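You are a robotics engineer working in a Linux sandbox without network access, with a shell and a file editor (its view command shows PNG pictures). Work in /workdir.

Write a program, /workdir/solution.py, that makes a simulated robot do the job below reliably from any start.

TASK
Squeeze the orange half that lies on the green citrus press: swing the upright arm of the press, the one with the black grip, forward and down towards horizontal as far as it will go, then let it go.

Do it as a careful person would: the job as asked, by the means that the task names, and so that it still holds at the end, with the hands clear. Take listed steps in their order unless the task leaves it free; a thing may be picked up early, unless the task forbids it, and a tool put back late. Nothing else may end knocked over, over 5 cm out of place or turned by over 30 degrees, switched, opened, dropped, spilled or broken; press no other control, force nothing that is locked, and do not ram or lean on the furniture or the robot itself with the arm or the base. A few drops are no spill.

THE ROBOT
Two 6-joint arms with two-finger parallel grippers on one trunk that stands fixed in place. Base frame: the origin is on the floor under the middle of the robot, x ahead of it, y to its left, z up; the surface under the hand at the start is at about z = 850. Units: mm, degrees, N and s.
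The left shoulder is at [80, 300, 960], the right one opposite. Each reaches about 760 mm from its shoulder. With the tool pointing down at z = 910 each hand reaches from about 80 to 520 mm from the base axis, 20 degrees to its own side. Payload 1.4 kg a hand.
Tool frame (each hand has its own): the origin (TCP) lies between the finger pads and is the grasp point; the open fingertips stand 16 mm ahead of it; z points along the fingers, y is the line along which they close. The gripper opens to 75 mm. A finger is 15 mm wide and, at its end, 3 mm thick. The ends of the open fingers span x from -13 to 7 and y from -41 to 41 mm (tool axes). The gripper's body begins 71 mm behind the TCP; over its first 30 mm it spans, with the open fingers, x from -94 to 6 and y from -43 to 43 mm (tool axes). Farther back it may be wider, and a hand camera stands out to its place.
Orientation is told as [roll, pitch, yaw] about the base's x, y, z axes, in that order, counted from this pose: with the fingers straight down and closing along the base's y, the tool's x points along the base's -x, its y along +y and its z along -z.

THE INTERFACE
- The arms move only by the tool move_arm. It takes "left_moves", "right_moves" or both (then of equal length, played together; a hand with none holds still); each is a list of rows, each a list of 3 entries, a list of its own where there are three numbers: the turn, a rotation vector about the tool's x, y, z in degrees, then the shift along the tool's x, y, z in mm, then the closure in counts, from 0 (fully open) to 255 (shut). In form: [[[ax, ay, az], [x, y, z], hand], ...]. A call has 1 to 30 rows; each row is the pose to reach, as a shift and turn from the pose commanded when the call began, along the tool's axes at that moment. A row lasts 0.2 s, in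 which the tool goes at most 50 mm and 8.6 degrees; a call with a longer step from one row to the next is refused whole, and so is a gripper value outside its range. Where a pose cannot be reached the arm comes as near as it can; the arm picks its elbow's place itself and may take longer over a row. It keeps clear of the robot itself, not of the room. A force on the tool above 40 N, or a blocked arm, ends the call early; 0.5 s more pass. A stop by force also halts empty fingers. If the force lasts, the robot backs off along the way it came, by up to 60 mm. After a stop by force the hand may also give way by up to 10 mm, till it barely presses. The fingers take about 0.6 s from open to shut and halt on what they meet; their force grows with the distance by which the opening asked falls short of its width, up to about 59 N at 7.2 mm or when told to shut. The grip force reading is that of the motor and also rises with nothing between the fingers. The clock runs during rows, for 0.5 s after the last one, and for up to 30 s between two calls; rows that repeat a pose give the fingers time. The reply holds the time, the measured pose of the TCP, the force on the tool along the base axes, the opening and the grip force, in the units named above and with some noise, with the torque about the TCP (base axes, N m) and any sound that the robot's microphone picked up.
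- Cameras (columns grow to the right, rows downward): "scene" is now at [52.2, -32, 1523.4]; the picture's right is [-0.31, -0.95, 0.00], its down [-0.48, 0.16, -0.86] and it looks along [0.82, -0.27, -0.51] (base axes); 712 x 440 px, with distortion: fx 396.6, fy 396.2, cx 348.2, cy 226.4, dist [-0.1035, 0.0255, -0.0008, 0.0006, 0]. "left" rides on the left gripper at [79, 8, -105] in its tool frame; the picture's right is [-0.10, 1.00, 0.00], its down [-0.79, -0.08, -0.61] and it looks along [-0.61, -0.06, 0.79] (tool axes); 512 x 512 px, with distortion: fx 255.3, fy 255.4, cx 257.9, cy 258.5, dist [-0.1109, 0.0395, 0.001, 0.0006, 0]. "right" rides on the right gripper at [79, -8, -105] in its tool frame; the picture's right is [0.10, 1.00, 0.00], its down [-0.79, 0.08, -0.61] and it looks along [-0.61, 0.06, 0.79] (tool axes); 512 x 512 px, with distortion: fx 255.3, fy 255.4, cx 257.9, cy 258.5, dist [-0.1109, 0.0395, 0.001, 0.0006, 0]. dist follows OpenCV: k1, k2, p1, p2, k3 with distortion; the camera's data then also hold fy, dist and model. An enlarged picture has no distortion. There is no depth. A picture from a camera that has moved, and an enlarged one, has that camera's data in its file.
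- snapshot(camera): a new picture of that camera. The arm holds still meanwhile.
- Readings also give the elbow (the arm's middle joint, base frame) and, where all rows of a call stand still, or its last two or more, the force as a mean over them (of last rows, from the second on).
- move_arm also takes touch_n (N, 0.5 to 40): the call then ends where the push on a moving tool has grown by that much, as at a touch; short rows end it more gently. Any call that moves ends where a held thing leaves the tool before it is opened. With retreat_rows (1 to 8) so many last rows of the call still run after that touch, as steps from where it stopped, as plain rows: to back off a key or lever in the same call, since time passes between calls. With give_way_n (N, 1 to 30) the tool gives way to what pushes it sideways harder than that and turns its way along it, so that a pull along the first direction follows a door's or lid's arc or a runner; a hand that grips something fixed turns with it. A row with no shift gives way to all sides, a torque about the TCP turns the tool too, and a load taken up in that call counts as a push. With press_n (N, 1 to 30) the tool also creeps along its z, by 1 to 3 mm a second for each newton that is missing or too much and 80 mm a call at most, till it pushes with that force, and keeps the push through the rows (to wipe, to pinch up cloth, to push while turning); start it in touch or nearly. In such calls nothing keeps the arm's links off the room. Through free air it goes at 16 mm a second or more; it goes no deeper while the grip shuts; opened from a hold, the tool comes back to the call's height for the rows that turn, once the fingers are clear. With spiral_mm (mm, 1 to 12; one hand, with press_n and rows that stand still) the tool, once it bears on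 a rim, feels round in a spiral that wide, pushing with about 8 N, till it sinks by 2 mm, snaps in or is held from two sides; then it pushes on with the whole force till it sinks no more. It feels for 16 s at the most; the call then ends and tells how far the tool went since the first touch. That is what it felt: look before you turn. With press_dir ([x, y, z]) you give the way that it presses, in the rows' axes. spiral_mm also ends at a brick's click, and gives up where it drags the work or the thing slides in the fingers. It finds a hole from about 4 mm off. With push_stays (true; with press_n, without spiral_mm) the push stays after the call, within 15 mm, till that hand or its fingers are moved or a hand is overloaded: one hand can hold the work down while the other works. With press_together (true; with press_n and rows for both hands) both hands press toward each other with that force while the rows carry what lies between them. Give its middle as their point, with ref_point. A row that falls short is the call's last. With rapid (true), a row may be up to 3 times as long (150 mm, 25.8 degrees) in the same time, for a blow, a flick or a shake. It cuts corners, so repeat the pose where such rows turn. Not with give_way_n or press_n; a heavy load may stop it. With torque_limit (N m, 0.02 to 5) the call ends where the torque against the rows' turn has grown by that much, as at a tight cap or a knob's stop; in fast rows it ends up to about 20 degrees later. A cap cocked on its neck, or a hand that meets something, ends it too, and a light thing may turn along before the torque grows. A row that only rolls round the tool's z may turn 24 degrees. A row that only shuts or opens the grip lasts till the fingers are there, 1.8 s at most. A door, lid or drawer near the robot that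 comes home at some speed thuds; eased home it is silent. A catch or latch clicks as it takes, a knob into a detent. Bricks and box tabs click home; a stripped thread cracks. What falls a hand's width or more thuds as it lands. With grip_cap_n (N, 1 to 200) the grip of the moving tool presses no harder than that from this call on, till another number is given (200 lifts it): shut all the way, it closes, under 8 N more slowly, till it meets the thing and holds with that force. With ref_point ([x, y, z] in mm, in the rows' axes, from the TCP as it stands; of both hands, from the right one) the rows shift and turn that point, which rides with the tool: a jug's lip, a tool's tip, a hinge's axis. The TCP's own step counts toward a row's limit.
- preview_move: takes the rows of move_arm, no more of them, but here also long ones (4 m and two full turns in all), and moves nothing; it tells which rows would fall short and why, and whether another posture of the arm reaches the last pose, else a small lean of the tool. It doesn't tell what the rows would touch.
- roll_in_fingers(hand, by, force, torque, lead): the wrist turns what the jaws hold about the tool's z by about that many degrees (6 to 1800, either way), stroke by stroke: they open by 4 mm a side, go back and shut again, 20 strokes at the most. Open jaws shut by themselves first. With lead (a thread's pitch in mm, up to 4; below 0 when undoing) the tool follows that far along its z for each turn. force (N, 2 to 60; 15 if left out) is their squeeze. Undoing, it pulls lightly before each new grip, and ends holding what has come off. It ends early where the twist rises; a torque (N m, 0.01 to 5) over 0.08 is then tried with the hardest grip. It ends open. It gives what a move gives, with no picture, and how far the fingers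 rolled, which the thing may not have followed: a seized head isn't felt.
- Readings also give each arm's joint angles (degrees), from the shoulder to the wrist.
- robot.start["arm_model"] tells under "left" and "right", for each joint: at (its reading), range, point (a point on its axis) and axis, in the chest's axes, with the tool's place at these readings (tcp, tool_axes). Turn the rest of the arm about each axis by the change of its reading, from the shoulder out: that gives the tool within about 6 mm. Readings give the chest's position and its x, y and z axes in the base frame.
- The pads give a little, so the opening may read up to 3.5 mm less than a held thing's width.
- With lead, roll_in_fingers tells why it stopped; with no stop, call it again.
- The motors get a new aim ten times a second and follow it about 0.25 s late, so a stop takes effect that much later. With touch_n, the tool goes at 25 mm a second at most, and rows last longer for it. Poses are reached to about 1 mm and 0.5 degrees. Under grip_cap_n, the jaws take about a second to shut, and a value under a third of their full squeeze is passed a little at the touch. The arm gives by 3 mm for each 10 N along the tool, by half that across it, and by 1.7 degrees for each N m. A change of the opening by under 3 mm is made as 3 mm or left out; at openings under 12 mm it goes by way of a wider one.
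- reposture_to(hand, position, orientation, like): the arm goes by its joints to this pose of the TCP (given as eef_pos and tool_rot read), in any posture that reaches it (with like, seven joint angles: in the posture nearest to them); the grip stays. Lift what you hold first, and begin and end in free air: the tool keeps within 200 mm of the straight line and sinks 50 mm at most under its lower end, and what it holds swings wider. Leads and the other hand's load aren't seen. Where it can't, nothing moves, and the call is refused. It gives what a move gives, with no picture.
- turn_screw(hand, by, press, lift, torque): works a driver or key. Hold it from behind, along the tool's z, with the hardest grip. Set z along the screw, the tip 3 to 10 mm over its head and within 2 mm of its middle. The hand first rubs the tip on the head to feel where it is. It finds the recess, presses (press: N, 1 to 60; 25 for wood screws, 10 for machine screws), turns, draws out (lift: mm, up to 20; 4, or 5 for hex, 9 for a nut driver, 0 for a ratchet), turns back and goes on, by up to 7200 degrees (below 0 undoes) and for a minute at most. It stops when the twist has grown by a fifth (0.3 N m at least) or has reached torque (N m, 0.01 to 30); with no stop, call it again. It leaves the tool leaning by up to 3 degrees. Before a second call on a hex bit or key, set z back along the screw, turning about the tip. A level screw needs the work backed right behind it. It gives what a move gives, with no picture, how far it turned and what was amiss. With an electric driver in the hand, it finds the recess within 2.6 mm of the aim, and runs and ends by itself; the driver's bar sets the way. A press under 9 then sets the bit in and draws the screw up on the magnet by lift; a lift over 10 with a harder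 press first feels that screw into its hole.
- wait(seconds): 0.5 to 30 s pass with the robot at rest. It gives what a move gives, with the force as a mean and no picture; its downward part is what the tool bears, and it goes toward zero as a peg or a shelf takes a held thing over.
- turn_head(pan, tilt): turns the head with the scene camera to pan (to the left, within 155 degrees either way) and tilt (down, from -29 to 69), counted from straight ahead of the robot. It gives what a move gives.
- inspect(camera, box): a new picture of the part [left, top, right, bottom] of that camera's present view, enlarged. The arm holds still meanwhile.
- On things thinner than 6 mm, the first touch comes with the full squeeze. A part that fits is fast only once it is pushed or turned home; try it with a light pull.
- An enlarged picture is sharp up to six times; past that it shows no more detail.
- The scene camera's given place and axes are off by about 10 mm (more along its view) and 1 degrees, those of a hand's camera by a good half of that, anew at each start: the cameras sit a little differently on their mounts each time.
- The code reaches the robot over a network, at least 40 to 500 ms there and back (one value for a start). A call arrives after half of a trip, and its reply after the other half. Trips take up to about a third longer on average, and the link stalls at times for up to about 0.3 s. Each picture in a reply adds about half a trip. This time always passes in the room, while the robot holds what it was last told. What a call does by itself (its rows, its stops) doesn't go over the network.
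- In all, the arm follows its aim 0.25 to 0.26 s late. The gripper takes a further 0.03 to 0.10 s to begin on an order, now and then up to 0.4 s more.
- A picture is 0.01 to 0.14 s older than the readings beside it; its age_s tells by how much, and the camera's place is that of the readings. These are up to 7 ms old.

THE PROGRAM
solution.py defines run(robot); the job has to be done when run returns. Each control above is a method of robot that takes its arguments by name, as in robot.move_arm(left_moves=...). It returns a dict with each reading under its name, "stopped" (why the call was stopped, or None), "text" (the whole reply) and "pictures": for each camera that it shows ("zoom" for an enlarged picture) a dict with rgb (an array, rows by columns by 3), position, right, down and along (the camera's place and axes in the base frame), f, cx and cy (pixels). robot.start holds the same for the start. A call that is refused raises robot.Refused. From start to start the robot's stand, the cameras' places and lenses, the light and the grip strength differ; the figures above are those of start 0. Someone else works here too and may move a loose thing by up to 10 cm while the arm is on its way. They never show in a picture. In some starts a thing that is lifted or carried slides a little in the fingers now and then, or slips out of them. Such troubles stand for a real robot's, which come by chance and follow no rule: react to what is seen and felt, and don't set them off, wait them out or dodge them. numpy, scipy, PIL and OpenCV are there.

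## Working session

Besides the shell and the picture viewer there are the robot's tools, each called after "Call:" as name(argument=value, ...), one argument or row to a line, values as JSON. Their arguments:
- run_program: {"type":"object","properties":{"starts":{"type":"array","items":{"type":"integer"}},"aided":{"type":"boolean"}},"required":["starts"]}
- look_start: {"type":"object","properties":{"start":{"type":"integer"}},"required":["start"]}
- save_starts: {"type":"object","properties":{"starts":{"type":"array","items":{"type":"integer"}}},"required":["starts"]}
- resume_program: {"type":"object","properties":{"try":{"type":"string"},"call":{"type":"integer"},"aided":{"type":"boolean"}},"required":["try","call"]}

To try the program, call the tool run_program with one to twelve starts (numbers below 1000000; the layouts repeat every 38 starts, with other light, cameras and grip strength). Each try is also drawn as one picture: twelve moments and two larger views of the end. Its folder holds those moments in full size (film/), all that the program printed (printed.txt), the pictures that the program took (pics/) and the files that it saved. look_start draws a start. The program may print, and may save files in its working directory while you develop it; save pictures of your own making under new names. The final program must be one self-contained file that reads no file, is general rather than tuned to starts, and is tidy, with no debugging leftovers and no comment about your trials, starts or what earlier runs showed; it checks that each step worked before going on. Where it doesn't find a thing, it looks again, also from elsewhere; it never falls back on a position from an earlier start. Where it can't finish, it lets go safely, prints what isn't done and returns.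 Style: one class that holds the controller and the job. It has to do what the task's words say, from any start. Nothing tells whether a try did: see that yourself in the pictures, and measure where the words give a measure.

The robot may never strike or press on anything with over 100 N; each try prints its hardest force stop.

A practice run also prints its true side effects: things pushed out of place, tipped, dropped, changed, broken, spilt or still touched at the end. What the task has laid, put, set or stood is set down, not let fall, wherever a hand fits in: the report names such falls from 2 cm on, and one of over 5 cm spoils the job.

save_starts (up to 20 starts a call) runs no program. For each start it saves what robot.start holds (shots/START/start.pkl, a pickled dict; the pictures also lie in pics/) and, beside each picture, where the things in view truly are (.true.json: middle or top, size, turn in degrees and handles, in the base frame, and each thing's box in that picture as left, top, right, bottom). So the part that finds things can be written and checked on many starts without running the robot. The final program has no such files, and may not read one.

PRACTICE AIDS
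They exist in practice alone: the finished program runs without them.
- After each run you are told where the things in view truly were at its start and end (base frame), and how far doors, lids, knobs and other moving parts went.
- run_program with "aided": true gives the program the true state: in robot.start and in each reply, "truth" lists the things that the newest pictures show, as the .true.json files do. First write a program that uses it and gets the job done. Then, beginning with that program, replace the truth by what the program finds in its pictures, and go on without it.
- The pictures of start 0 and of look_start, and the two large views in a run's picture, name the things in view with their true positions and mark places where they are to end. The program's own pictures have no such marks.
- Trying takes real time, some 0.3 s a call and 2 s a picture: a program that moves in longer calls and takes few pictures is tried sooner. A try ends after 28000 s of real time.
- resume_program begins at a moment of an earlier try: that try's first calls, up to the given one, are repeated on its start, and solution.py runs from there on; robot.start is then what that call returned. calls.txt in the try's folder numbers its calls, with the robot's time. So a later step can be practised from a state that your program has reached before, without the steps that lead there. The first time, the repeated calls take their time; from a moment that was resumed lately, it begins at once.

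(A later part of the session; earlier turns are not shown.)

Call:
run_program(
  starts=[2,3,5,7,8,9,11,12,13,15],
  aided=true,
)

```text
start 2: the program ran to its end; ended at 70 s after 36 calls; force stops 0; side effects: none; picture: runs/007_start2/film.png
truly, at the start (base frame, mm): citrus press lever middle [566.0, -15.0, 1215.0], turned to -0.0 degrees (shut 0.0, open 71.0); orange half middle [380.0, -330.0, 868.0], turned 180.0 degrees; orange half middle [400.0, -220.0, 868.0], turned 180.0 degrees; lettuce leaf middle [400.0, -450.0, 867.0], turned 180.0 degrees; lettuce leaf middle [400.0, -540.0, 867.0], turned -180.0 degrees; filter carafe middle [558.0, 270.0, 915.0], turned 180.0 degrees; spinner basket middle [580.0, -320.0, 900.0], turned to 0.0 degrees (shut 0.0, open 360.0); salad spinner middle [591.0, -320.0, 917.0], turned -90.0 degrees; top sideboard drawer middle [486.0, -250.0, 667.0], slid to 0.0 (shut 0.0, open 368.0); spinner lid middle [577.0, -320.0, 989.0], turned to -0.0 degrees (shut 0.0, open 100.0); soda carafe middle [520.0, 490.0, 960.0], turned -180.0 degrees; water filter funnel middle [580.0, 270.0, 1015.0], turned 180.0 degrees; salad spinner crank middle [580.0, -357.0, 1016.0], turned to 0.0 degrees (shut 0.0, open 360.0); juice glass middle [513.0, -15.0, 908.0], turned -180.0 degrees; orange half middle [513.0, -15.0, 1018.0], turned -180.0 degrees; citrus press middle [543.0, -15.0, 957.0], turned -90.0 degrees
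truly, at the end (base frame, mm): citrus press lever middle [566.0, -15.0, 1215.0], turned to -0.0 degrees (shut 0.0, open 71.0); orange half middle [513.0, -15.0, 1018.0], turned -180.0 degrees; filter carafe middle [558.0, 270.0, 915.0], turned 180.0 degrees; soda carafe middle [520.0, 490.0, 960.0], turned -180.0 degrees; water filter funnel middle [580.0, 270.0, 1015.0], turned 180.0 degrees; toy lobster buoy middle [778.0, -148.0, 1092.0], turned -83.0 degrees; toy lobster buoy middle [776.0, -20.0, 1092.0], turned -104.0 degrees; citrus press middle [543.0, -15.0, 957.0], turned -90.0 degrees; spinner lid middle [577.0, -320.0, 989.0], turned to -0.0 degrees (shut 0.0, open 100.0); juice glass middle [513.0, -15.0, 908.0], turned 180.0 degrees; salad spinner crank middle [580.0, -357.0, 1016.0], turned to 0.0 degrees (shut 0.0, open 360.0); pine cone middle [777.0, -288.0, 1062.0], turned -90.0 degrees; soda maker head middle [527.0, 490.0, 1135.0], slid to 0.4 (shut 0.0, open 50.0); soda maker middle [570.0, 490.0, 1030.0], turned -90.0 degrees; salad spinner middle [591.0, -320.0, 917.0], turned -90.0 degrees; spinner basket middle [580.0, -320.0, 900.0], turned to 0.0 degrees (shut 0.0, open 360.0)
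truly, parts that move: citrus press lever turns from 0 (shut) to 71 (open) degrees: -0 at the start, -0 to 69.7 on the way, -0 at the end; spinner basket turns from 0 (shut) to 360 (open) degrees: 0 at the start, 0 to 0 on the way, 0 at the end; top sideboard drawer slides from 0 (shut) to 368 (open) mm: 0 at the start, 0 to 0 on the way, 0 at the end; spinner lid turns from 0 (shut) to 100 (open) degrees: -0 at the start, -0 to -0 on the way, -0 at the end; salad spinner crank turns from 0 (shut) to 360 (open) degrees: 0 at the start, 0 to 0 on the way, 0 at the end; soda maker head slides from 0 (shut) to 50 (open) mm: 0.4 at the start, 0.4 to 0.4 on the way, 0.4 at the end; left sideboard door turns from 0 (shut) to 108 (open) degrees: 0 at the start, 0 to 0 on the way, 0 at the end

start 3: the program ran to its end; ended at 64 s after 35 calls; force stops 0; side effects: none; picture: runs/007_start3/film.png
truly, at the start (base frame, mm): citrus press lever middle [616.0, -65.0, 1215.0], turned to -0.0 degrees (shut 0.0, open 71.0); orange half middle [450.0, -270.0, 868.0], turned 180.0 degrees; orange half middle [430.0, -380.0, 868.0], turned 180.0 degrees; lettuce leaf middle [450.0, -500.0, 867.0], turned 180.0 degrees; soda carafe middle [570.0, 440.0, 960.0], turned -180.0 degrees; filter carafe middle [608.0, 220.0, 915.0], turned 180.0 degrees; spinner basket middle [630.0, -370.0, 900.0], turned to 0.0 degrees (shut 0.0, open 360.0); salad spinner middle [641.0, -370.0, 917.0], turned -90.0 degrees; top sideboard drawer middle [536.0, -300.0, 667.0], slid to 0.0 (shut 0.0, open 368.0); spinner lid middle [627.0, -370.0, 989.0], turned to -0.0 degrees (shut 0.0, open 100.0); water filter funnel middle [630.0, 220.0, 1015.0], turned 180.0 degrees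; salad spinner crank middle [630.0, -407.0, 1016.0], turned to 0.0 degrees (shut 0.0, open 360.0); juice glass middle [563.0, -65.0, 908.0], turned -180.0 degrees; orange half middle [563.0, -65.0, 1018.0], turned -180.0 degrees; citrus press middle [593.0, -65.0, 957.0], turned -90.0 degrees; soda maker head middle [577.0, 440.0, 1135.0], slid to 0.4 (shut 0.0, open 50.0)
truly, at the end (base frame, mm): citrus press lever middle [616.0, -65.0, 1215.0], turned to -0.0 degrees (shut 0.0, open 71.0); soda carafe middle [570.0, 440.0, 960.0], turned -180.0 degrees; filter carafe middle [608.0, 220.0, 915.0], turned 180.0 degrees; orange half middle [563.0, -65.0, 1018.0], turned 180.0 degrees; water filter funnel middle [630.0, 220.0, 1015.0], turned 180.0 degrees; toy lobster buoy middle [828.0, -198.0, 1092.0], turned -83.0 degrees; toy lobster buoy middle [826.0, -70.0, 1092.0], turned -104.0 degrees; soda maker head middle [577.0, 440.0, 1135.0], slid to 0.4 (shut 0.0, open 50.0); soda maker middle [620.0, 440.0, 1030.0], turned -90.0 degrees; spinner lid middle [627.0, -370.0, 989.0], turned to -0.0 degrees (shut 0.0, open 100.0); citrus press middle [593.0, -65.0, 957.0], turned -90.0 degrees; juice glass middle [563.0, -65.0, 908.0], turned 180.0 degrees; salad spinner crank middle [630.0, -407.0, 1016.0], turned to 0.0 degrees (shut 0.0, open 360.0); salad spinner middle [641.0, -370.0, 917.0], turned -90.0 degrees; spinner basket middle [630.0, -370.0, 900.0], turned to 0.0 degrees (shut 0.0, open 360.0); orange half middle [450.0, -270.0, 868.0], turned 180.0 degrees
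truly, parts that move: citrus press lever turns from 0 (shut) to 71 (open) degrees: -0 at the start, -0 to 69.6 on the way, -0 at the end; spinner basket turns from 0 (shut) to 360 (open) degrees: 0 at the start, 0 to 0 on the way, 0 at the end; top sideboard drawer slides from 0 (shut) to 368 (open) mm: 0 at the start, 0 to 0 on the way, 0 at the end; spinner lid turns from 0 (shut) to 100 (open) degrees: -0 at the start, -0 to -0 on the way, -0 at the end; salad spinner crank turns from 0 (shut) to 360 (open) degrees: 0 at the start, 0 to 0 on the way, 0 at the end; soda maker head slides from 0 (shut) to 50 (open) mm: 0.4 at the start, 0.4 to 0.4 on the way, 0.4 at the end; left sideboard door turns from 0 (shut) to 108 (open) degrees: 0 at the start, 0 to 0 on the way, 0 at the end

start 5: the program ran to its end; ended at 71 s after 35 calls; force stops 0; side effects: none; picture: runs/007_start5/film.png
truly, at the start (base frame, mm): citrus press lever middle [616.0, 35.0, 1215.0], turned to -0.0 degrees (shut 0.0, open 71.0); orange half middle [430.0, -280.0, 868.0], turned 180.0 degrees; lettuce leaf middle [450.0, -400.0, 867.0], turned 180.0 degrees; orange half middle [450.0, -170.0, 868.0], turned 180.0 degrees; filter carafe middle [608.0, 320.0, 915.0], turned 180.0 degrees; lettuce leaf middle [450.0, -490.0, 867.0], turned -180.0 degrees; water filter funnel middle [630.0, 320.0, 1015.0], turned 180.0 degrees; soda carafe middle [570.0, 540.0, 960.0], turned -180.0 degrees; juice glass middle [563.0, 35.0, 908.0], turned -180.0 degrees; spinner basket middle [630.0, -270.0, 900.0], turned to 0.0 degrees (shut 0.0, open 360.0); top sideboard drawer middle [536.0, -200.0, 667.0], slid to 0.0 (shut 0.0, open 368.0); orange half middle [563.0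, 35.0, 1018.0], turned -180.0 degrees; salad spinner middle [641.0, -270.0, 917.0], turned -90.0 degrees; spinner lid middle [627.0, -270.0, 989.0], turned to -0.0 degrees (shut 0.0, open 100.0); citrus press middle [593.0, 35.0, 957.0], turned -90.0 degrees; salad spinner crank middle [630.0, -307.0, 1016.0], turned to 0.0 degrees (shut 0.0, open 360.0)
truly, at the end (base frame, mm): citrus press lever middle [616.0, 35.0, 1215.0], turned to -0.0 degrees (shut 0.0, open 71.0); orange half middle [430.0, -280.0, 868.0], turned 180.0 degrees; lettuce leaf middle [450.0, -400.0, 867.0], turned 180.0 degrees; orange half middle [450.0, -170.0, 868.0], turned 180.0 degrees; lettuce leaf middle [450.0, -490.0, 867.0], turned -180.0 degrees; orange half middle [563.0, 35.0, 1018.0], turned -180.0 degrees; toy lobster buoy middle [826.0, 30.0, 1092.0], turned -104.0 degrees; spinner basket middle [630.0, -270.0, 900.0], turned to 0.0 degrees (shut 0.0, open 360.0); top sideboard drawer middle [536.0, -200.0, 667.0], slid to 0.0 (shut 0.0, open 368.0); salad spinner middle [641.0, -270.0, 917.0], turned -90.0 degrees; water filter funnel middle [630.0, 320.0, 1015.0], turned 180.0 degrees; spinner lid middle [627.0, -270.0, 989.0], turned to -0.0 degrees (shut 0.0, open 100.0); salad spinner crank middle [630.0, -307.0, 1016.0], turned to 0.0 degrees (shut 0.0, open 360.0); citrus press middle [593.0, 35.0, 957.0], turned -90.0 degrees; juice glass middle [563.0, 35.0, 908.0], turned -180.0 degrees; toy lobster buoy middle [828.0, -98.0, 1092.0], turned -83.0 degrees
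truly, parts that move: citrus press lever turns from 0 (shut) to 71 (open) degrees: -0 at the start, -0 to 69.6 on the way, -0 at the end; spinner basket turns from 0 (shut) to 360 (open) degrees: 0 at the start, 0 to 0 on the way, 0 at the end; top sideboard drawer slides from 0 (shut) to 368 (open) mm: 0 at the start, 0 to 0 on the way, 0 at the end; spinner lid turns from 0 (shut) to 100 (open) degrees: -0 at the start, -0 to -0 on the way, -0 at the end; salad spinner crank turns from 0 (shut) to 360 (open) degrees: 0 at the start, 0 to 0 on the way, 0 at the end; soda maker head slides from 0 (shut) to 50 (open) mm: 0.4 at the start, 0.4 to 0.4 on the way, 0.4 at the end; slow cooker heat dial turns from 210 (shut) to 0 (open) degrees: 210 at the start, 210 to 210 on the way, 210 at the end

start 7: the program ran to its end; ended at 62 s after 36 calls; force stops 0; side effects: none; picture: runs/007_start7/film.png
truly, at the start (base frame, mm): citrus press lever middle [616.0, -65.0, 1215.0], turned to -0.0 degrees (shut 0.0, open 71.0); orange half middle [450.0, -270.0, 868.0], turned 180.0 degrees; orange half middle [430.0, -380.0, 868.0], turned 180.0 degrees; lettuce leaf middle [450.0, -500.0, 867.0], turned 180.0 degrees; soda carafe middle [570.0, 440.0, 960.0], turned -180.0 degrees; filter carafe middle [608.0, 220.0, 915.0], turned 180.0 degrees; spinner basket middle [630.0, -370.0, 900.0], turned to 0.0 degrees (shut 0.0, open 360.0); salad spinner middle [641.0, -370.0, 917.0], turned -90.0 degrees; top sideboard drawer middle [536.0, -300.0, 667.0], slid to 0.0 (shut 0.0, open 368.0); spinner lid middle [627.0, -370.0, 989.0], turned to -0.0 degrees (shut 0.0, open 100.0); water filter funnel middle [630.0, 220.0, 1015.0], turned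 180.0 degrees; salad spinner crank middle [630.0, -407.0, 1016.0], turned to 0.0 degrees (shut 0.0, open 360.0); juice glass middle [563.0, -65.0, 908.0], turned -180.0 degrees; orange half middle [563.0, -65.0, 1018.0], turned -180.0 degrees; citrus press middle [593.0, -65.0, 957.0], turned -90.0 degrees; soda maker head middle [577.0, 440.0, 1135.0], slid to 0.4 (shut 0.0, open 50.0)
truly, at the end (base frame, mm): citrus press lever middle [616.0, -65.0, 1215.0], turned to -0.0 degrees (shut 0.0, open 71.0); soda carafe middle [570.0, 440.0, 960.0], turned -180.0 degrees; filter carafe middle [608.0, 220.0, 915.0], turned 180.0 degrees; orange half middle [563.0, -65.0, 1018.0], turned 180.0 degrees; water filter funnel middle [630.0, 220.0, 1015.0], turned 180.0 degrees; toy lobster buoy middle [828.0, -198.0, 1092.0], turned -83.0 degrees; toy lobster buoy middle [826.0, -70.0, 1092.0], turned -104.0 degrees; soda maker head middle [577.0, 440.0, 1135.0], slid to 0.4 (shut 0.0, open 50.0); soda maker middle [620.0, 440.0, 1030.0], turned -90.0 degrees; spinner lid middle [627.0, -370.0, 989.0], turned to -0.0 degrees (shut 0.0, open 100.0); citrus press middle [593.0, -65.0, 957.0], turned -90.0 degrees; juice glass middle [563.0, -65.0, 908.0], turned 180.0 degrees; salad spinner crank middle [630.0, -407.0, 1016.0], turned to 0.0 degrees (shut 0.0, open 360.0); salad spinner middle [641.0, -370.0, 917.0], turned -90.0 degrees; spinner basket middle [630.0, -370.0, 900.0], turned to 0.0 degrees (shut 0.0, open 360.0); orange half middle [450.0, -270.0, 868.0], turned 180.0 degrees
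truly, parts that move: citrus press lever turns from 0 (shut) to 71 (open) degrees: -0 at the start, -0 to 69.6 on the way, -0 at the end; spinner basket turns from 0 (shut) to 360 (open) degrees: 0 at the start, 0 to 0 on the way, 0 at the end; top sideboard drawer slides from 0 (shut) to 368 (open) mm: 0 at the start, 0 to 0 on the way, 0 at the end; spinner lid turns from 0 (shut) to 100 (open) degrees: -0 at the start, -0 to -0 on the way, -0 at the end; salad spinner crank turns from 0 (shut) to 360 (open) degrees: 0 at the start, 0 to 0 on the way, 0 at the end; soda maker head slides from 0 (shut) to 50 (open) mm: 0.4 at the start, 0.4 to 0.4 on the way, 0.4 at the end; left sideboard door turns from 0 (shut) to 108 (open) degrees: 0 at the start, 0 to 0 on the way, 0 at the end

start 8: the program ran to its end; ended at 78 s after 38 calls; force stops 0; side effects: none; picture: runs/007_start8/film.png
truly, at the start (base frame, mm): citrus press lever middle [566.0, -65.0, 1215.0], turned to -0.0 degrees (shut 0.0, open 71.0); orange half middle [400.0, -270.0, 868.0], turned 180.0 degrees; orange half middle [380.0, -380.0, 868.0], turned 180.0 degrees; lettuce leaf middle [400.0, -500.0, 867.0], turned 180.0 degrees; soda carafe middle [520.0, 440.0, 960.0], turned -180.0 degrees; filter carafe middle [558.0, 220.0, 915.0], turned 180.0 degrees; top sideboard drawer middle [486.0, -300.0, 667.0], slid to 0.0 (shut 0.0, open 368.0); spinner basket middle [580.0, -370.0, 900.0], turned to 0.0 degrees (shut 0.0, open 360.0); salad spinner middle [591.0, -370.0, 917.0], turned -90.0 degrees; spinner lid middle [577.0, -370.0, 989.0], turned to -0.0 degrees (shut 0.0, open 100.0); water filter funnel middle [580.0, 220.0, 1015.0], turned 180.0 degrees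; juice glass middle [513.0, -65.0, 908.0], turned -180.0 degrees; salad spinner crank middle [580.0, -407.0, 1016.0], turned to 0.0 degrees (shut 0.0, open 360.0); orange half middle [513.0, -65.0, 1018.0], turned -180.0 degrees; citrus press middle [543.0, -65.0, 957.0], turned -90.0 degrees; soda maker head middle [527.0, 440.0, 1135.0], slid to 0.4 (shut 0.0, open 50.0)
truly, at the end (base frame, mm): citrus press lever middle [567.0, -64.0, 1215.0], turned to -0.0 degrees (shut 0.0, open 71.0); soda carafe middle [520.0, 440.0, 960.0], turned -180.0 degrees; orange half middle [514.0, -64.0, 1018.0], turned 180.0 degrees; filter carafe middle [558.0, 220.0, 915.0], turned 180.0 degrees; water filter funnel middle [580.0, 220.0, 1015.0], turned 180.0 degrees; toy lobster buoy middle [778.0, -198.0, 1092.0], turned -83.0 degrees; toy lobster buoy middle [776.0, -70.0, 1092.0], turned -104.0 degrees; soda maker head middle [527.0, 440.0, 1135.0], slid to 0.4 (shut 0.0, open 50.0); spinner lid middle [577.0, -370.0, 989.0], turned to -0.0 degrees (shut 0.0, open 100.0); juice glass middle [514.0, -64.0, 908.0], turned 180.0 degrees; citrus press middle [544.0, -64.0, 957.0], turned -90.0 degrees; soda maker middle [570.0, 440.0, 1030.0], turned -90.0 degrees; salad spinner crank middle [580.0, -407.0, 1016.0], turned to 0.0 degrees (shut 0.0, open 360.0); orange half middle [400.0, -270.0, 868.0], turned 180.0 degrees; salad spinner middle [591.0, -370.0, 917.0], turned -90.0 degrees; spinner basket middle [580.0, -370.0, 900.0], turned to 0.0 degrees (shut 0.0, open 360.0)
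truly, parts that move: citrus press lever turns from 0 (shut) to 71 (open) degrees: -0 at the start, -0 to 69.6 on the way, -0 at the end; top sideboard drawer slides from 0 (shut) to 368 (open) mm: 0 at the start, 0 to 0 on the way, 0 at the end; spinner basket turns from 0 (shut) to 360 (open) degrees: 0 at the start, 0 to 0 on the way, 0 at the end; spinner lid turns from 0 (shut) to 100 (open) degrees: -0 at the start, -0 to -0 on the way, -0 at the end; salad spinner crank turns from 0 (shut) to 360 (open) degrees: 0 at the start, 0 to 0 on the way, 0 at the end; soda maker head slides from 0 (shut) to 50 (open) mm: 0.4 at the start, 0.4 to 0.4 on the way, 0.4 at the end; left sideboard door turns from 0 (shut) to 108 (open) degrees: 0 at the start, 0 to 0 on the way, 0 at the end

start 9: the program ran to its end; ended at 74 s after 38 calls; force stops 0; side effects: none; picture: runs/007_start9/film.png
truly, at the start (base frame, mm): citrus press lever middle [616.0, 35.0, 1215.0], turned to -0.0 degrees (shut 0.0, open 71.0); orange half middle [430.0, -280.0, 868.0], turned 180.0 degrees; lettuce leaf middle [450.0, -400.0, 867.0], turned 180.0 degrees; orange half middle [450.0, -170.0, 868.0], turned 180.0 degrees; filter carafe middle [608.0, 320.0, 915.0], turned 180.0 degrees; lettuce leaf middle [450.0, -490.0, 867.0], turned -180.0 degrees; water filter funnel middle [630.0, 320.0, 1015.0], turned 180.0 degrees; soda carafe middle [570.0, 540.0, 960.0], turned -180.0 degrees; juice glass middle [563.0, 35.0, 908.0], turned -180.0 degrees; spinner basket middle [630.0, -270.0, 900.0], turned to 0.0 degrees (shut 0.0, open 360.0); top sideboard drawer middle [536.0, -200.0, 667.0], slid to 0.0 (shut 0.0, open 368.0); salad spinner middle [641.0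, -270.0, 917.0], turned -90.0 degrees; orange half middle [563.0, 35.0, 1018.0], turned -180.0 degrees; spinner lid middle [627.0, -270.0, 989.0], turned to -0.0 degrees (shut 0.0, open 100.0); citrus press middle [593.0, 35.0, 957.0], turned -90.0 degrees; salad spinner crank middle [630.0, -307.0, 1016.0], turned to 0.0 degrees (shut 0.0, open 360.0)
truly, at the end (base frame, mm): citrus press lever middle [616.0, 35.0, 1215.0], turned to -0.0 degrees (shut 0.0, open 71.0); orange half middle [430.0, -280.0, 868.0], turned 180.0 degrees; lettuce leaf middle [450.0, -400.0, 867.0], turned 180.0 degrees; orange half middle [450.0, -170.0, 868.0], turned 180.0 degrees; lettuce leaf middle [450.0, -490.0, 867.0], turned -180.0 degrees; orange half middle [563.0, 35.0, 1018.0], turned -180.0 degrees; spinner basket middle [630.0, -270.0, 900.0], turned to 0.0 degrees (shut 0.0, open 360.0); top sideboard drawer middle [536.0, -200.0, 667.0], slid to 0.0 (shut 0.0, open 368.0); toy lobster buoy middle [826.0, 30.0, 1092.0], turned -104.0 degrees; salad spinner middle [641.0, -270.0, 917.0], turned -90.0 degrees; spinner lid middle [627.0, -270.0, 989.0], turned to -0.0 degrees (shut 0.0, open 100.0); water filter funnel middle [630.0, 320.0, 1015.0], turned 180.0 degrees; salad spinner crank middle [630.0, -307.0, 1016.0], turned to 0.0 degrees (shut 0.0, open 360.0); citrus press middle [593.0, 35.0, 957.0], turned -90.0 degrees; juice glass middle [563.0, 35.0, 908.0], turned -180.0 degrees; calendar sheet middle [846.0, 260.0, 1485.0], its own corners [[845.0, 350.0, 1320.0], [845.0, 170.0, 1320.0], [845.0, 170.0, 1650.0], [845.0, 350.0, 1650.0]], 4% lying open
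truly, parts that move: citrus press lever turns from 0 (shut) to 71 (open) degrees: -0 at the start, -0 to 69.6 on the way, -0 at the end; spinner basket turns from 0 (shut) to 360 (open) degrees: 0 at the start, 0 to 0 on the way, 0 at the end; top sideboard drawer slides from 0 (shut) to 368 (open) mm: 0 at the start, 0 to 0 on the way, 0 at the end; spinner lid turns from 0 (shut) to 100 (open) degrees: -0 at the start, -0 to -0 on the way, -0 at the end; salad spinner crank turns from 0 (shut) to 360 (open) degrees: 0 at the start, 0 to 0 on the way, 0 at the end; soda maker head slides from 0 (shut) to 50 (open) mm: 0.4 at the start, 0.4 to 0.4 on the way, 0.4 at the end; slow cooker heat dial turns from 210 (shut) to 0 (open) degrees: 210 at the start, 210 to 210 on the way, 210 at the end

start 11: the program ran to its end; ended at 61 s after 35 calls; force stops 0; side effects: none; picture: runs/007_start11/film.png
truly, at the start (base frame, mm): citrus press lever middle [616.0, -65.0, 1215.0], turned to -0.0 degrees (shut 0.0, open 71.0); orange half middle [450.0, -270.0, 868.0], turned 180.0 degrees; orange half middle [430.0, -380.0, 868.0], turned 180.0 degrees; lettuce leaf middle [450.0, -500.0, 867.0], turned 180.0 degrees; soda carafe middle [570.0, 440.0, 960.0], turned -180.0 degrees; filter carafe middle [608.0, 220.0, 915.0], turned 180.0 degrees; spinner basket middle [630.0, -370.0, 900.0], turned to 0.0 degrees (shut 0.0, open 360.0); salad spinner middle [641.0, -370.0, 917.0], turned -90.0 degrees; top sideboard drawer middle [536.0, -300.0, 667.0], slid to 0.0 (shut 0.0, open 368.0); spinner lid middle [627.0, -370.0, 989.0], turned to -0.0 degrees (shut 0.0, open 100.0); water filter funnel middle [630.0, 220.0, 1015.0], turned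 180.0 degrees; salad spinner crank middle [630.0, -407.0, 1016.0], turned to 0.0 degrees (shut 0.0, open 360.0); juice glass middle [563.0, -65.0, 908.0], turned -180.0 degrees; orange half middle [563.0, -65.0, 1018.0], turned -180.0 degrees; citrus press middle [593.0, -65.0, 957.0], turned -90.0 degrees; soda maker head middle [577.0, 440.0, 1135.0], slid to 0.4 (shut 0.0, open 50.0)
truly, at the end (base frame, mm): citrus press lever middle [616.0, -65.0, 1215.0], turned to -0.0 degrees (shut 0.0, open 71.0); soda carafe middle [570.0, 440.0, 960.0], turned -180.0 degrees; filter carafe middle [608.0, 220.0, 915.0], turned 180.0 degrees; orange half middle [563.0, -65.0, 1018.0], turned -180.0 degrees; water filter funnel middle [630.0, 220.0, 1015.0], turned 180.0 degrees; toy lobster buoy middle [828.0, -198.0, 1092.0], turned -83.0 degrees; toy lobster buoy middle [826.0, -70.0, 1092.0], turned -104.0 degrees; soda maker head middle [577.0, 440.0, 1135.0], slid to 0.4 (shut 0.0, open 50.0); soda maker middle [620.0, 440.0, 1030.0], turned -90.0 degrees; spinner lid middle [627.0, -370.0, 989.0], turned to -0.0 degrees (shut 0.0, open 100.0); citrus press middle [593.0, -65.0, 957.0], turned -90.0 degrees; juice glass middle [563.0, -65.0, 908.0], turned -180.0 degrees; salad spinner crank middle [630.0, -407.0, 1016.0], turned to 0.0 degrees (shut 0.0, open 360.0); salad spinner middle [641.0, -370.0, 917.0], turned -90.0 degrees; spinner basket middle [630.0, -370.0, 900.0], turned to 0.0 degrees (shut 0.0, open 360.0); orange half middle [450.0, -270.0, 868.0], turned 180.0 degrees
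truly, parts that move: citrus press lever turns from 0 (shut) to 71 (open) degrees: -0 at the start, -0 to 69.7 on the way, -0 at the end; spinner basket turns from 0 (shut) to 360 (open) degrees: 0 at the start, 0 to 0 on the way, 0 at the end; top sideboard drawer slides from 0 (shut) to 368 (open) mm: 0 at the start, 0 to 0 on the way, 0 at the end; spinner lid turns from 0 (shut) to 100 (open) degrees: -0 at the start, -0 to -0 on the way, -0 at the end; salad spinner crank turns from 0 (shut) to 360 (open) degrees: 0 at the start, 0 to 0 on the way, 0 at the end; soda maker head slides from 0 (shut) to 50 (open) mm: 0.4 at the start, 0.4 to 0.4 on the way, 0.4 at the end; left sideboard door turns from 0 (shut) to 108 (open) degrees: 0 at the start, 0 to 0 on the way, 0 at the end

start 12: the program ran to its end; ended at 74 s after 35 calls; force stops 0; side effects: none; picture: runs/007_start12/film.png
truly, at the start (base frame, mm): citrus press lever middle [566.0, -65.0, 1215.0], turned to -0.0 degrees (shut 0.0, open 71.0); orange half middle [400.0, -270.0, 868.0], turned 180.0 degrees; orange half middle [380.0, -380.0, 868.0], turned 180.0 degrees; lettuce leaf middle [400.0, -500.0, 867.0], turned 180.0 degrees; soda carafe middle [520.0, 440.0, 960.0], turned -180.0 degrees; filter carafe middle [558.0, 220.0, 915.0], turned 180.0 degrees; top sideboard drawer middle [486.0, -300.0, 667.0], slid to 0.0 (shut 0.0, open 368.0); spinner basket middle [580.0, -370.0, 900.0], turned to 0.0 degrees (shut 0.0, open 360.0); salad spinner middle [591.0, -370.0, 917.0], turned -90.0 degrees; spinner lid middle [577.0, -370.0, 989.0], turned to -0.0 degrees (shut 0.0, open 100.0); water filter funnel middle [580.0, 220.0, 1015.0], turned 180.0 degrees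; juice glass middle [513.0, -65.0, 908.0], turned -180.0 degrees; salad spinner crank middle [580.0, -407.0, 1016.0], turned to 0.0 degrees (shut 0.0, open 360.0); orange half middle [513.0, -65.0, 1018.0], turned -180.0 degrees; citrus press middle [543.0, -65.0, 957.0], turned -90.0 degrees; soda maker head middle [527.0, 440.0, 1135.0], slid to 0.4 (shut 0.0, open 50.0)
truly, at the end (base frame, mm): citrus press lever middle [566.0, -65.0, 1215.0], turned to -0.0 degrees (shut 0.0, open 71.0); orange half middle [513.0, -65.0, 1018.0], turned 180.0 degrees; soda carafe middle [520.0, 440.0, 960.0], turned -180.0 degrees; filter carafe middle [558.0, 220.0, 915.0], turned 180.0 degrees; water filter funnel middle [580.0, 220.0, 1015.0], turned 180.0 degrees; toy lobster buoy middle [778.0, -198.0, 1092.0], turned -83.0 degrees; toy lobster buoy middle [776.0, -70.0, 1092.0], turned -104.0 degrees; soda maker head middle [527.0, 440.0, 1135.0], slid to 0.4 (shut 0.0, open 50.0); spinner lid middle [577.0, -370.0, 989.0], turned to -0.0 degrees (shut 0.0, open 100.0); citrus press middle [543.0, -65.0, 957.0], turned -90.0 degrees; juice glass middle [513.0, -65.0, 908.0], turned 180.0 degrees; salad spinner crank middle [580.0, -407.0, 1016.0], turned to 0.0 degrees (shut 0.0, open 360.0); soda maker middle [570.0, 440.0, 1030.0], turned -90.0 degrees; salad spinner middle [591.0, -370.0, 917.0], turned -90.0 degrees; orange half middle [400.0, -270.0, 868.0], turned 180.0 degrees; spinner basket middle [580.0, -370.0, 900.0], turned to 0.0 degrees (shut 0.0, open 360.0)
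truly, parts that move: citrus press lever turns from 0 (shut) to 71 (open) degrees: -0 at the start, -0 to 69.6 on the way, -0 at the end; top sideboard drawer slides from 0 (shut) to 368 (open) mm: 0 at the start, 0 to 0 on the way, 0 at the end; spinner basket turns from 0 (shut) to 360 (open) degrees: 0 at the start, 0 to 0 on the way, 0 at the end; spinner lid turns from 0 (shut) to 100 (open) degrees: -0 at the start, -0 to -0 on the way, -0 at the end; salad spinner crank turns from 0 (shut) to 360 (open) degrees: 0 at the start, 0 to 0 on the way, 0 at the end; soda maker head slides from 0 (shut) to 50 (open) mm: 0.4 at the start, 0.4 to 0.4 on the way, 0.4 at the end; left sideboard door turns from 0 (shut) to 108 (open) degrees: 0 at the start, 0 to 0 on the way, 0 at the end

start 13: the program ran to its end; ended at 62 s after 36 calls; force stops 0; side effects: none; picture: runs/007_start13/film.png
truly, at the start (base frame, mm): citrus press lever middle [616.0, 35.0, 1215.0], turned to -0.0 degrees (shut 0.0, open 71.0); orange half middle [430.0, -280.0, 868.0], turned 180.0 degrees; lettuce leaf middle [450.0, -400.0, 867.0], turned 180.0 degrees; orange half middle [450.0, -170.0, 868.0], turned 180.0 degrees; filter carafe middle [608.0, 320.0, 915.0], turned 180.0 degrees; lettuce leaf middle [450.0, -490.0, 867.0], turned -180.0 degrees; water filter funnel middle [630.0, 320.0, 1015.0], turned 180.0 degrees; soda carafe middle [570.0, 540.0, 960.0], turned -180.0 degrees; juice glass middle [563.0, 35.0, 908.0], turned -180.0 degrees; spinner basket middle [630.0, -270.0, 900.0], turned to 0.0 degrees (shut 0.0, open 360.0); top sideboard drawer middle [536.0, -200.0, 667.0], slid to 0.0 (shut 0.0, open 368.0); salad spinner middle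 [641.0, -270.0, 917.0], turned -90.0 degrees; orange half middle [563.0, 35.0, 1018.0], turned -180.0 degrees; spinner lid middle [627.0, -270.0, 989.0], turned to -0.0 degrees (shut 0.0, open 100.0); citrus press middle [593.0, 35.0, 957.0], turned -90.0 degrees; salad spinner crank middle [630.0, -307.0, 1016.0], turned to 0.0 degrees (shut 0.0, open 360.0)
truly, at the end (base frame, mm): citrus press lever middle [616.0, 35.0, 1215.0], turned to -0.0 degrees (shut 0.0, open 71.0); orange half middle [430.0, -280.0, 868.0], turned 180.0 degrees; lettuce leaf middle [450.0, -400.0, 867.0], turned 180.0 degrees; orange half middle [450.0, -170.0, 868.0], turned 180.0 degrees; lettuce leaf middle [450.0, -490.0, 867.0], turned -180.0 degrees; orange half middle [563.0, 35.0, 1018.0], turned -180.0 degrees; spinner basket middle [630.0, -270.0, 900.0], turned to 0.0 degrees (shut 0.0, open 360.0); top sideboard drawer middle [536.0, -200.0, 667.0], slid to 0.0 (shut 0.0, open 368.0); salad spinner middle [641.0, -270.0, 917.0], turned -90.0 degrees; toy lobster buoy middle [826.0, 30.0, 1092.0], turned -104.0 degrees; spinner lid middle [627.0, -270.0, 989.0], turned to -0.0 degrees (shut 0.0, open 100.0); water filter funnel middle [630.0, 320.0, 1015.0], turned 180.0 degrees; salad spinner crank middle [630.0, -307.0, 1016.0], turned to 0.0 degrees (shut 0.0, open 360.0); citrus press middle [593.0, 35.0, 957.0], turned -90.0 degrees; juice glass middle [563.0, 35.0, 908.0], turned -180.0 degrees; toy lobster buoy middle [828.0, -98.0, 1092.0], turned -83.0 degrees
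truly, parts that move: citrus press lever turns from 0 (shut) to 71 (open) degrees: -0 at the start, -0 to 69.5 on the way, -0 at the end; spinner basket turns from 0 (shut) to 360 (open) degrees: 0 at the start, 0 to 0 on the way, 0 at the end; top sideboard drawer slides from 0 (shut) to 368 (open) mm: 0 at the start, 0 to 0 on the way, 0 at the end; spinner lid turns from 0 (shut) to 100 (open) degrees: -0 at the start, -0 to -0 on the way, -0 at the end; salad spinner crank turns from 0 (shut) to 360 (open) degrees: 0 at the start, 0 to 0 on the way, 0 at the end; soda maker head slides from 0 (shut) to 50 (open) mm: 0.4 at the start, 0.4 to 0.4 on the way, 0.4 at the end; slow cooker heat dial turns from 210 (shut) to 0 (open) degrees: 210 at the start, 210 to 210 on the way, 210 at the end

start 15: the program ran to its end; ended at 68 s after 36 calls; force stops 0; side effects: none; picture: runs/007_start15/film.png
truly, at the start (base frame, mm): citrus press lever middle [616.0, -65.0, 1215.0], turned to -0.0 degrees (shut 0.0, open 71.0); orange half middle [450.0, -270.0, 868.0], turned 180.0 degrees; orange half middle [430.0, -380.0, 868.0], turned 180.0 degrees; lettuce leaf middle [450.0, -500.0, 867.0], turned 180.0 degrees; soda carafe middle [570.0, 440.0, 960.0], turned -180.0 degrees; filter carafe middle [608.0, 220.0, 915.0], turned 180.0 degrees; spinner basket middle [630.0, -370.0, 900.0], turned to 0.0 degrees (shut 0.0, open 360.0); salad spinner middle [641.0, -370.0, 917.0], turned -90.0 degrees; top sideboard drawer middle [536.0, -300.0, 667.0], slid to 0.0 (shut 0.0, open 368.0); spinner lid middle [627.0, -370.0, 989.0], turned to -0.0 degrees (shut 0.0, open 100.0); water filter funnel middle [630.0, 220.0, 1015.0], turned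 180.0 degrees; salad spinner crank middle [630.0, -407.0, 1016.0], turned to 0.0 degrees (shut 0.0, open 360.0); juice glass middle [563.0, -65.0, 908.0], turned -180.0 degrees; lettuce leaf middle [450.0, -590.0, 867.0], turned -180.0 degrees; orange half middle [563.0, -65.0, 1018.0], turned -180.0 degrees; citrus press middle [593.0, -65.0, 957.0], turned -90.0 degrees
truly, at the end (base frame, mm): citrus press lever middle [616.0, -65.0, 1215.0], turned to -0.0 degrees (shut 0.0, open 71.0); soda carafe middle [570.0, 440.0, 960.0], turned -180.0 degrees; filter carafe middle [608.0, 220.0, 915.0], turned 180.0 degrees; orange half middle [563.0, -65.0, 1018.0], turned 180.0 degrees; water filter funnel middle [630.0, 220.0, 1015.0], turned 180.0 degrees; toy lobster buoy middle [828.0, -198.0, 1092.0], turned -83.0 degrees; toy lobster buoy middle [826.0, -70.0, 1092.0], turned -104.0 degrees; soda maker head middle [577.0, 440.0, 1135.0], slid to 0.4 (shut 0.0, open 50.0); soda maker middle [620.0, 440.0, 1030.0], turned -90.0 degrees; spinner lid middle [627.0, -370.0, 989.0], turned to -0.0 degrees (shut 0.0, open 100.0); citrus press middle [593.0, -65.0, 957.0], turned -90.0 degrees; juice glass middle [563.0, -65.0, 908.0], turned 180.0 degrees; salad spinner crank middle [630.0, -407.0, 1016.0], turned to 0.0 degrees (shut 0.0, open 360.0); salad spinner middle [641.0, -370.0, 917.0], turned -90.0 degrees; spinner basket middle [630.0, -370.0, 900.0], turned to 0.0 degrees (shut 0.0, open 360.0); orange half middle [450.0, -270.0, 868.0], turned 180.0 degrees
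truly, parts that move: citrus press lever turns from 0 (shut) to 71 (open) degrees: -0 at the start, -0 to 69.6 on the way, -0 at the end; spinner basket turns from 0 (shut) to 360 (open) degrees: 0 at the start, 0 to 0 on the way, 0 at the end; top sideboard drawer slides from 0 (shut) to 368 (open) mm: 0 at the start, 0 to 0 on the way, 0 at the end; spinner lid turns from 0 (shut) to 100 (open) degrees: -0 at the start, -0 to -0 on the way, -0 at the end; salad spinner crank turns from 0 (shut) to 360 (open) degrees: 0 at the start, 0 to 0 on the way, 0 at the end; soda maker head slides from 0 (shut) to 50 (open) mm: 0.4 at the start, 0.4 to 0.4 on the way, 0.4 at the end; left sideboard door turns from 0 (shut) to 108 (open) degrees: 0 at the start, 0 to 0 on the way, 0 at the end
```

```bash
cd /workdir
for d in runs/007_start*; do echo $d $(grep -E '^down' $d/log.txt | sed -E 's/.*Ft=([-0-9.]+).*/\1/' | tr '\n' ' ') '|' $(grep -E '^down' $d/log.txt | tail -1 | sed -E 's/.*(a=[0-9.]+).*(w=[0-9.]+).*(lead=[0-9]+).*/\1 \2 \3/') $(grep -c -E 'STOP|SHORT' $d/log.txt) $(grep thud $d/log.txt | sed -E 's/.*true=(\[[0-9.]*\]).*/thud\1/'); done; grep -h -E 'STOP|SHORT' runs/007*/log.txt; cat runs/007_start8/log.txt | cut -c1-130
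```

```text
runs/007_start11 12.7 10.8 9.8 11.8 11.4 12.0 12.1 13.4 13.5 14.3 17.3 22.8 | a=89.5 w=27.6 lead=159 0 thud[88.6]
runs/007_start12 4.8 8.1 8.2 8.2 7.4 7.4 8.0 8.0 9.1 13.6 16.1 17.6 | a=92.3 w=29.4 lead=113 0 thud[88.6]
runs/007_start13 9.4 9.0 7.8 7.0 7.1 6.8 7.2 7.7 8.1 11.5 14.7 16.4 | a=91.8 w=29.8 lead=115 0 thud[88.5]
runs/007_start15 8.8 10.5 8.1 9.9 8.5 9.3 9.4 10.3 10.8 11.0 16.6 18.6 21.3 | a=91.5 w=30.1 lead=140 0 thud[88.2]
runs/007_start2 10.6 10.6 11.2 11.2 10.5 10.7 11.4 11.8 13.3 13.7 16.4 20.5 23.9 | a=89.8 w=27.2 lead=171 0 thud[87.8]
runs/007_start3 9.1 10.2 9.4 9.2 9.2 9.3 9.8 9.8 10.7 11.8 16.8 19.8 | a=91.2 w=28.3 lead=125 0 thud[88.9]
runs/007_start5 11.2 9.3 8.6 8.5 7.9 7.7 8.4 8.3 8.7 11.0 15.4 17.9 | a=89.4 w=26.6 lead=126 1 thud[89.0]
runs/007_start7 12.3 11.6 10.2 10.7 10.0 11.1 11.6 12.1 12.0 13.2 15.0 19.4 21.7 | a=91.7 w=30.4 lead=146 0 thud[89.1]
runs/007_start8 10.3 8.2 10.1 9.5 9.0 9.3 9.8 9.9 10.4 11.5 13.5 14.2 16.8 19.7 | a=96.3 w=35.5 lead=136 0 thud[88.8]
runs/007_start9 9.8 7.5 8.1 8.2 7.2 7.0 8.7 9.3 10.2 12.3 14.3 16.4 17.2 18.8 | a=94.7 w=34.6 lead=143 0 thud[89.0]
SHORT ["left hand out of reach, approached as far as the arm can: row 1 (row 1: the arm can't take that pose from this posture; short by 0.0 mm and 3.0 degrees)"]
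at a=20.1 true=[20.0] f=0.0 Ft=-4.5 Fu=-1.4 Fy=-1.6 w=74.9 du=0 dy=-1 drot=[-0. -0.  0.] lead=1 []
shut a=18.6 true=[20.1] f=0.0 Ft=-0.2 Fu=0.6 Fy=-0.9 w=29.3 du=1 dy=-4 drot=[ 3. -1. -1.] lead=7 []
down c=3.6 a=25.6 true=[26.3] f=0.0 Ft=10.3 Fu=0.6 Fy=1.2 w=29.8 du=-1 dy=-5 drot=[ 4. -0. -1.] lead=14 []
down c=4.2 a=33.3 true=[33.2] f=3.3 Ft=8.2 Fu=0.6 Fy=-1.4 w=30.0 du=-2 dy=-5 drot=[ 4.  1. -0.] lead=27 []
down c=5.0 a=41.6 true=[40.9] f=5.4 Ft=10.1 Fu=0.1 Fy=-2.7 w=29.8 du=-2 dy=-5 drot=[3. 1. 1.] lead=39 []
down c=6.0 a=50.6 true=[49.0] f=6.7 Ft=9.5 Fu=0.1 Fy=-5.0 w=29.8 du=-2 dy=-5 drot=[2. 2. 2.] lead=51 []
down c=7.2 a=59.6 true=[57.1] f=7.3 Ft=9.0 Fu=2.1 Fy=-6.7 w=30.0 du=-1 dy=-5 drot=[2. 2. 2.] lead=61 []
down c=8.1 a=68.9 true=[65.7] f=7.9 Ft=9.3 Fu=2.4 Fy=-8.3 w=30.0 du=0 dy=-4 drot=[1. 1. 2.] lead=69 []
down c=8.9 a=78.2 true=[74.4] f=8.2 Ft=9.8 Fu=5.2 Fy=-9.8 w=30.0 du=2 dy=-3 drot=[1. 1. 2.] lead=76 []
down c=9.1 a=83.2 true=[78.5] f=8.5 Ft=9.9 Fu=5.4 Fy=-8.5 w=30.0 du=2 dy=-2 drot=[1. 1. 3.] lead=77 []
down c=9.2 a=88.9 true=[83.6] f=8.5 Ft=10.4 Fu=6.7 Fy=-10.0 w=30.0 du=4 dy=-2 drot=[0. 0. 4.] lead=75 []
down c=8.9 a=93.8 true=[88.8] f=8.2 Ft=11.5 Fu=7.5 Fy=-10.0 w=30.5 du=5 dy=-0 drot=[ 1. -0.  2.] lead=73 ['heard: thud']
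down c=8.4 a=94.4 true=[89.3] f=8.3 Ft=13.5 Fu=5.1 Fy=-7.8 w=34.1 du=2 dy=1 drot=[ 5.  0. -4.] lead=88 []
down c=8.4 a=95.4 true=[89.4] f=10.3 Ft=14.2 Fu=5.1 Fy=-6.0 w=34.3 du=1 dy=1 drot=[ 5.  1. -3.] lead=102 []
down c=8.2 a=95.9 true=[89.5] f=12.1 Ft=16.8 Fu=3.6 Fy=-4.5 w=34.8 du=-0 dy=1 drot=[ 5.  1. -3.] lead=119 []
down c=8.2 a=96.3 true=[89.6] f=14.2 Ft=19.7 Fu=4.4 Fy=-3.9 w=35.5 du=-2 dy=0 drot=[ 5.  1. -4.] lead=136 []
up a=83.1 true=[78.9] f=8.3 Ft=7.9 Fu=3.6 Fy=-4.3 w=30.7 du=2 dy=3 drot=[1. 0. 0.] lead=75 []
up a=71.6 true=[68.6] f=7.6 Ft=6.5 Fu=2.2 Fy=-0.4 w=28.3 du=1 dy=5 drot=[0. 0. 3.] lead=64 []
up a=61.2 true=[59.6] f=6.2 Ft=5.2 Fu=1.7 Fy=-1.2 w=26.6 du=2 dy=6 drot=[-0.  0.  4.] lead=47 []
up a=50.2 true=[50.1] f=4.7 Ft=2.9 Fu=2.7 Fy=-0.8 w=26.4 du=2 dy=8 drot=[-0. -0.  3.] lead=32 []
up a=39.3 true=[40.5] f=2.8 Ft=0.4 Fu=1.1 Fy=-0.5 w=25.9 du=3 dy=9 drot=[-0. -0.  3.] lead=17 []
up a=28.2 true=[30.7] f=0.8 Ft=-1.8 Fu=1.1 Fy=-0.4 w=25.7 du=5 dy=8 drot=[ 0. -1.  2.] lead=8 []
up a=21.3 true=[24.8] f=0.0 Ft=-2.0 Fu=0.8 Fy=0.6 w=25.7 du=6 dy=6 drot=[ 1. -1.  1.] lead=8 []
top a=21.2 true=[24.7] f=0.0 Ft=1.4 Fu=1.6 Fy=1.3 w=25.7 du=6 dy=6 drot=[ 1. -1.  1.] lead=9 []
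```

```bash
cd /workdir; python3 - <<'E'
import glob
from PIL import Image, ImageDraw
M=Image.new('RGB',(400*4,400*2))
for k,s in enumerate((8,9,11,12)):
    fs=sorted(f for f in glob.glob(f'runs/007_start{s}/pics/*.png') if 'scene' not in f and '000_' not in f)
    for j,f in enumerate(fs[-2:]):
        im=Image.open(f).resize((400,400)); ImageDraw.Draw(im).text((3,3),str(s),fill=(255,0,255),font_size=20); M.paste(im,(400*k,400*j))
M.save('v.png')
E
cut -c1-110 runs/007_start9/log.txt | sed -n '1,4p;9,12p;15,30p'
```

```text
at a=20.4 true=[20.0] f=0.0 Ft=-10.0 Fu=-2.2 Fy=3.4 w=74.9 du=3 dy=4 drot=[-0. -0. -0.] lead=5 []
shut a=19.8 true=[20.0] f=0.0 Ft=-3.8 Fu=-0.0 Fy=1.5 w=28.8 du=3 dy=4 drot=[-0. -0. -1.] lead=5 []
down c=3.8 a=27.6 true=[27.1] f=0.0 Ft=9.8 Fu=0.7 Fy=-2.6 w=29.3 du=3 dy=5 drot=[-2. -0. -1.] lead=11 []
down c=4.6 a=35.8 true=[34.7] f=2.3 Ft=7.5 Fu=0.1 Fy=0.3 w=29.5 du=3 dy=5 drot=[-2. -0. -1.] lead=23 []
down c=9.8 a=81.6 true=[78.9] f=6.2 Ft=8.7 Fu=5.8 Fy=7.2 w=28.8 du=5 dy=4 drot=[ 0. -1. -4.] lead=61 []
down c=9.9 a=87.2 true=[84.4] f=6.2 Ft=9.3 Fu=4.7 Fy=6.7 w=28.6 du=6 dy=4 drot=[ 0. -2. -5.] lead=59 []
down c=9.8 a=91.8 true=[89.0] f=6.0 Ft=10.2 Fu=4.9 Fy=6.1 w=29.3 du=6 dy=3 drot=[-0. -2. -4.] lead=60 ['heard:
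down c=9.5 a=92.4 true=[89.3] f=6.2 Ft=12.3 Fu=5.8 Fy=7.3 w=33.1 du=3 dy=3 drot=[-4. -1.  1.] lead=76 []
down c=9.4 a=93.3 true=[89.5] f=11.8 Ft=17.2 Fu=3.3 Fy=5.5 w=34.6 du=2 dy=3 drot=[-4. -1.  2.] lead=129 []
down c=9.4 a=94.7 true=[89.6] f=13.8 Ft=18.8 Fu=4.8 Fy=5.1 w=34.6 du=0 dy=3 drot=[-3. -1.  1.] lead=143 []
up a=84.4 true=[81.8] f=4.9 Ft=4.5 Fu=5.9 Fy=5.7 w=26.9 du=5 dy=1 drot=[ 1. -1. -7.] lead=48 []
up a=73.2 true=[71.1] f=4.2 Ft=3.3 Fu=4.9 Fy=2.6 w=27.1 du=3 dy=-2 drot=[ 1. -1. -5.] lead=39 []
up a=62.6 true=[61.4] f=2.9 Ft=1.6 Fu=3.7 Fy=0.6 w=25.9 du=3 dy=-3 drot=[ 1. -0. -6.] lead=27 []
up a=51.7 true=[51.4] f=1.6 Ft=-0.2 Fu=3.2 Fy=0.5 w=25.4 du=3 dy=-4 drot=[ 1. -0. -5.] lead=15 []
up a=40.5 true=[41.3] f=0.2 Ft=-2.8 Fu=1.8 Fy=-0.2 w=25.2 du=3 dy=-5 drot=[ 1. -0. -4.] lead=7 []
up a=29.3 true=[31.0] f=0.0 Ft=-5.7 Fu=1.2 Fy=-0.0 w=24.7 du=5 dy=-6 drot=[ 1. -0. -4.] lead=10 []
up a=21.9 true=[24.0] f=0.0 Ft=-8.3 Fu=-0.5 Fy=1.1 w=24.7 du=6 dy=-6 drot=[ 1. -0. -4.] lead=12 []
top a=21.9 true=[24.0] f=0.0 Ft=-5.5 Fu=0.2 Fy=0.2 w=24.7 du=6 dy=-6 drot=[ 1. -0. -4.] lead=12 []
```

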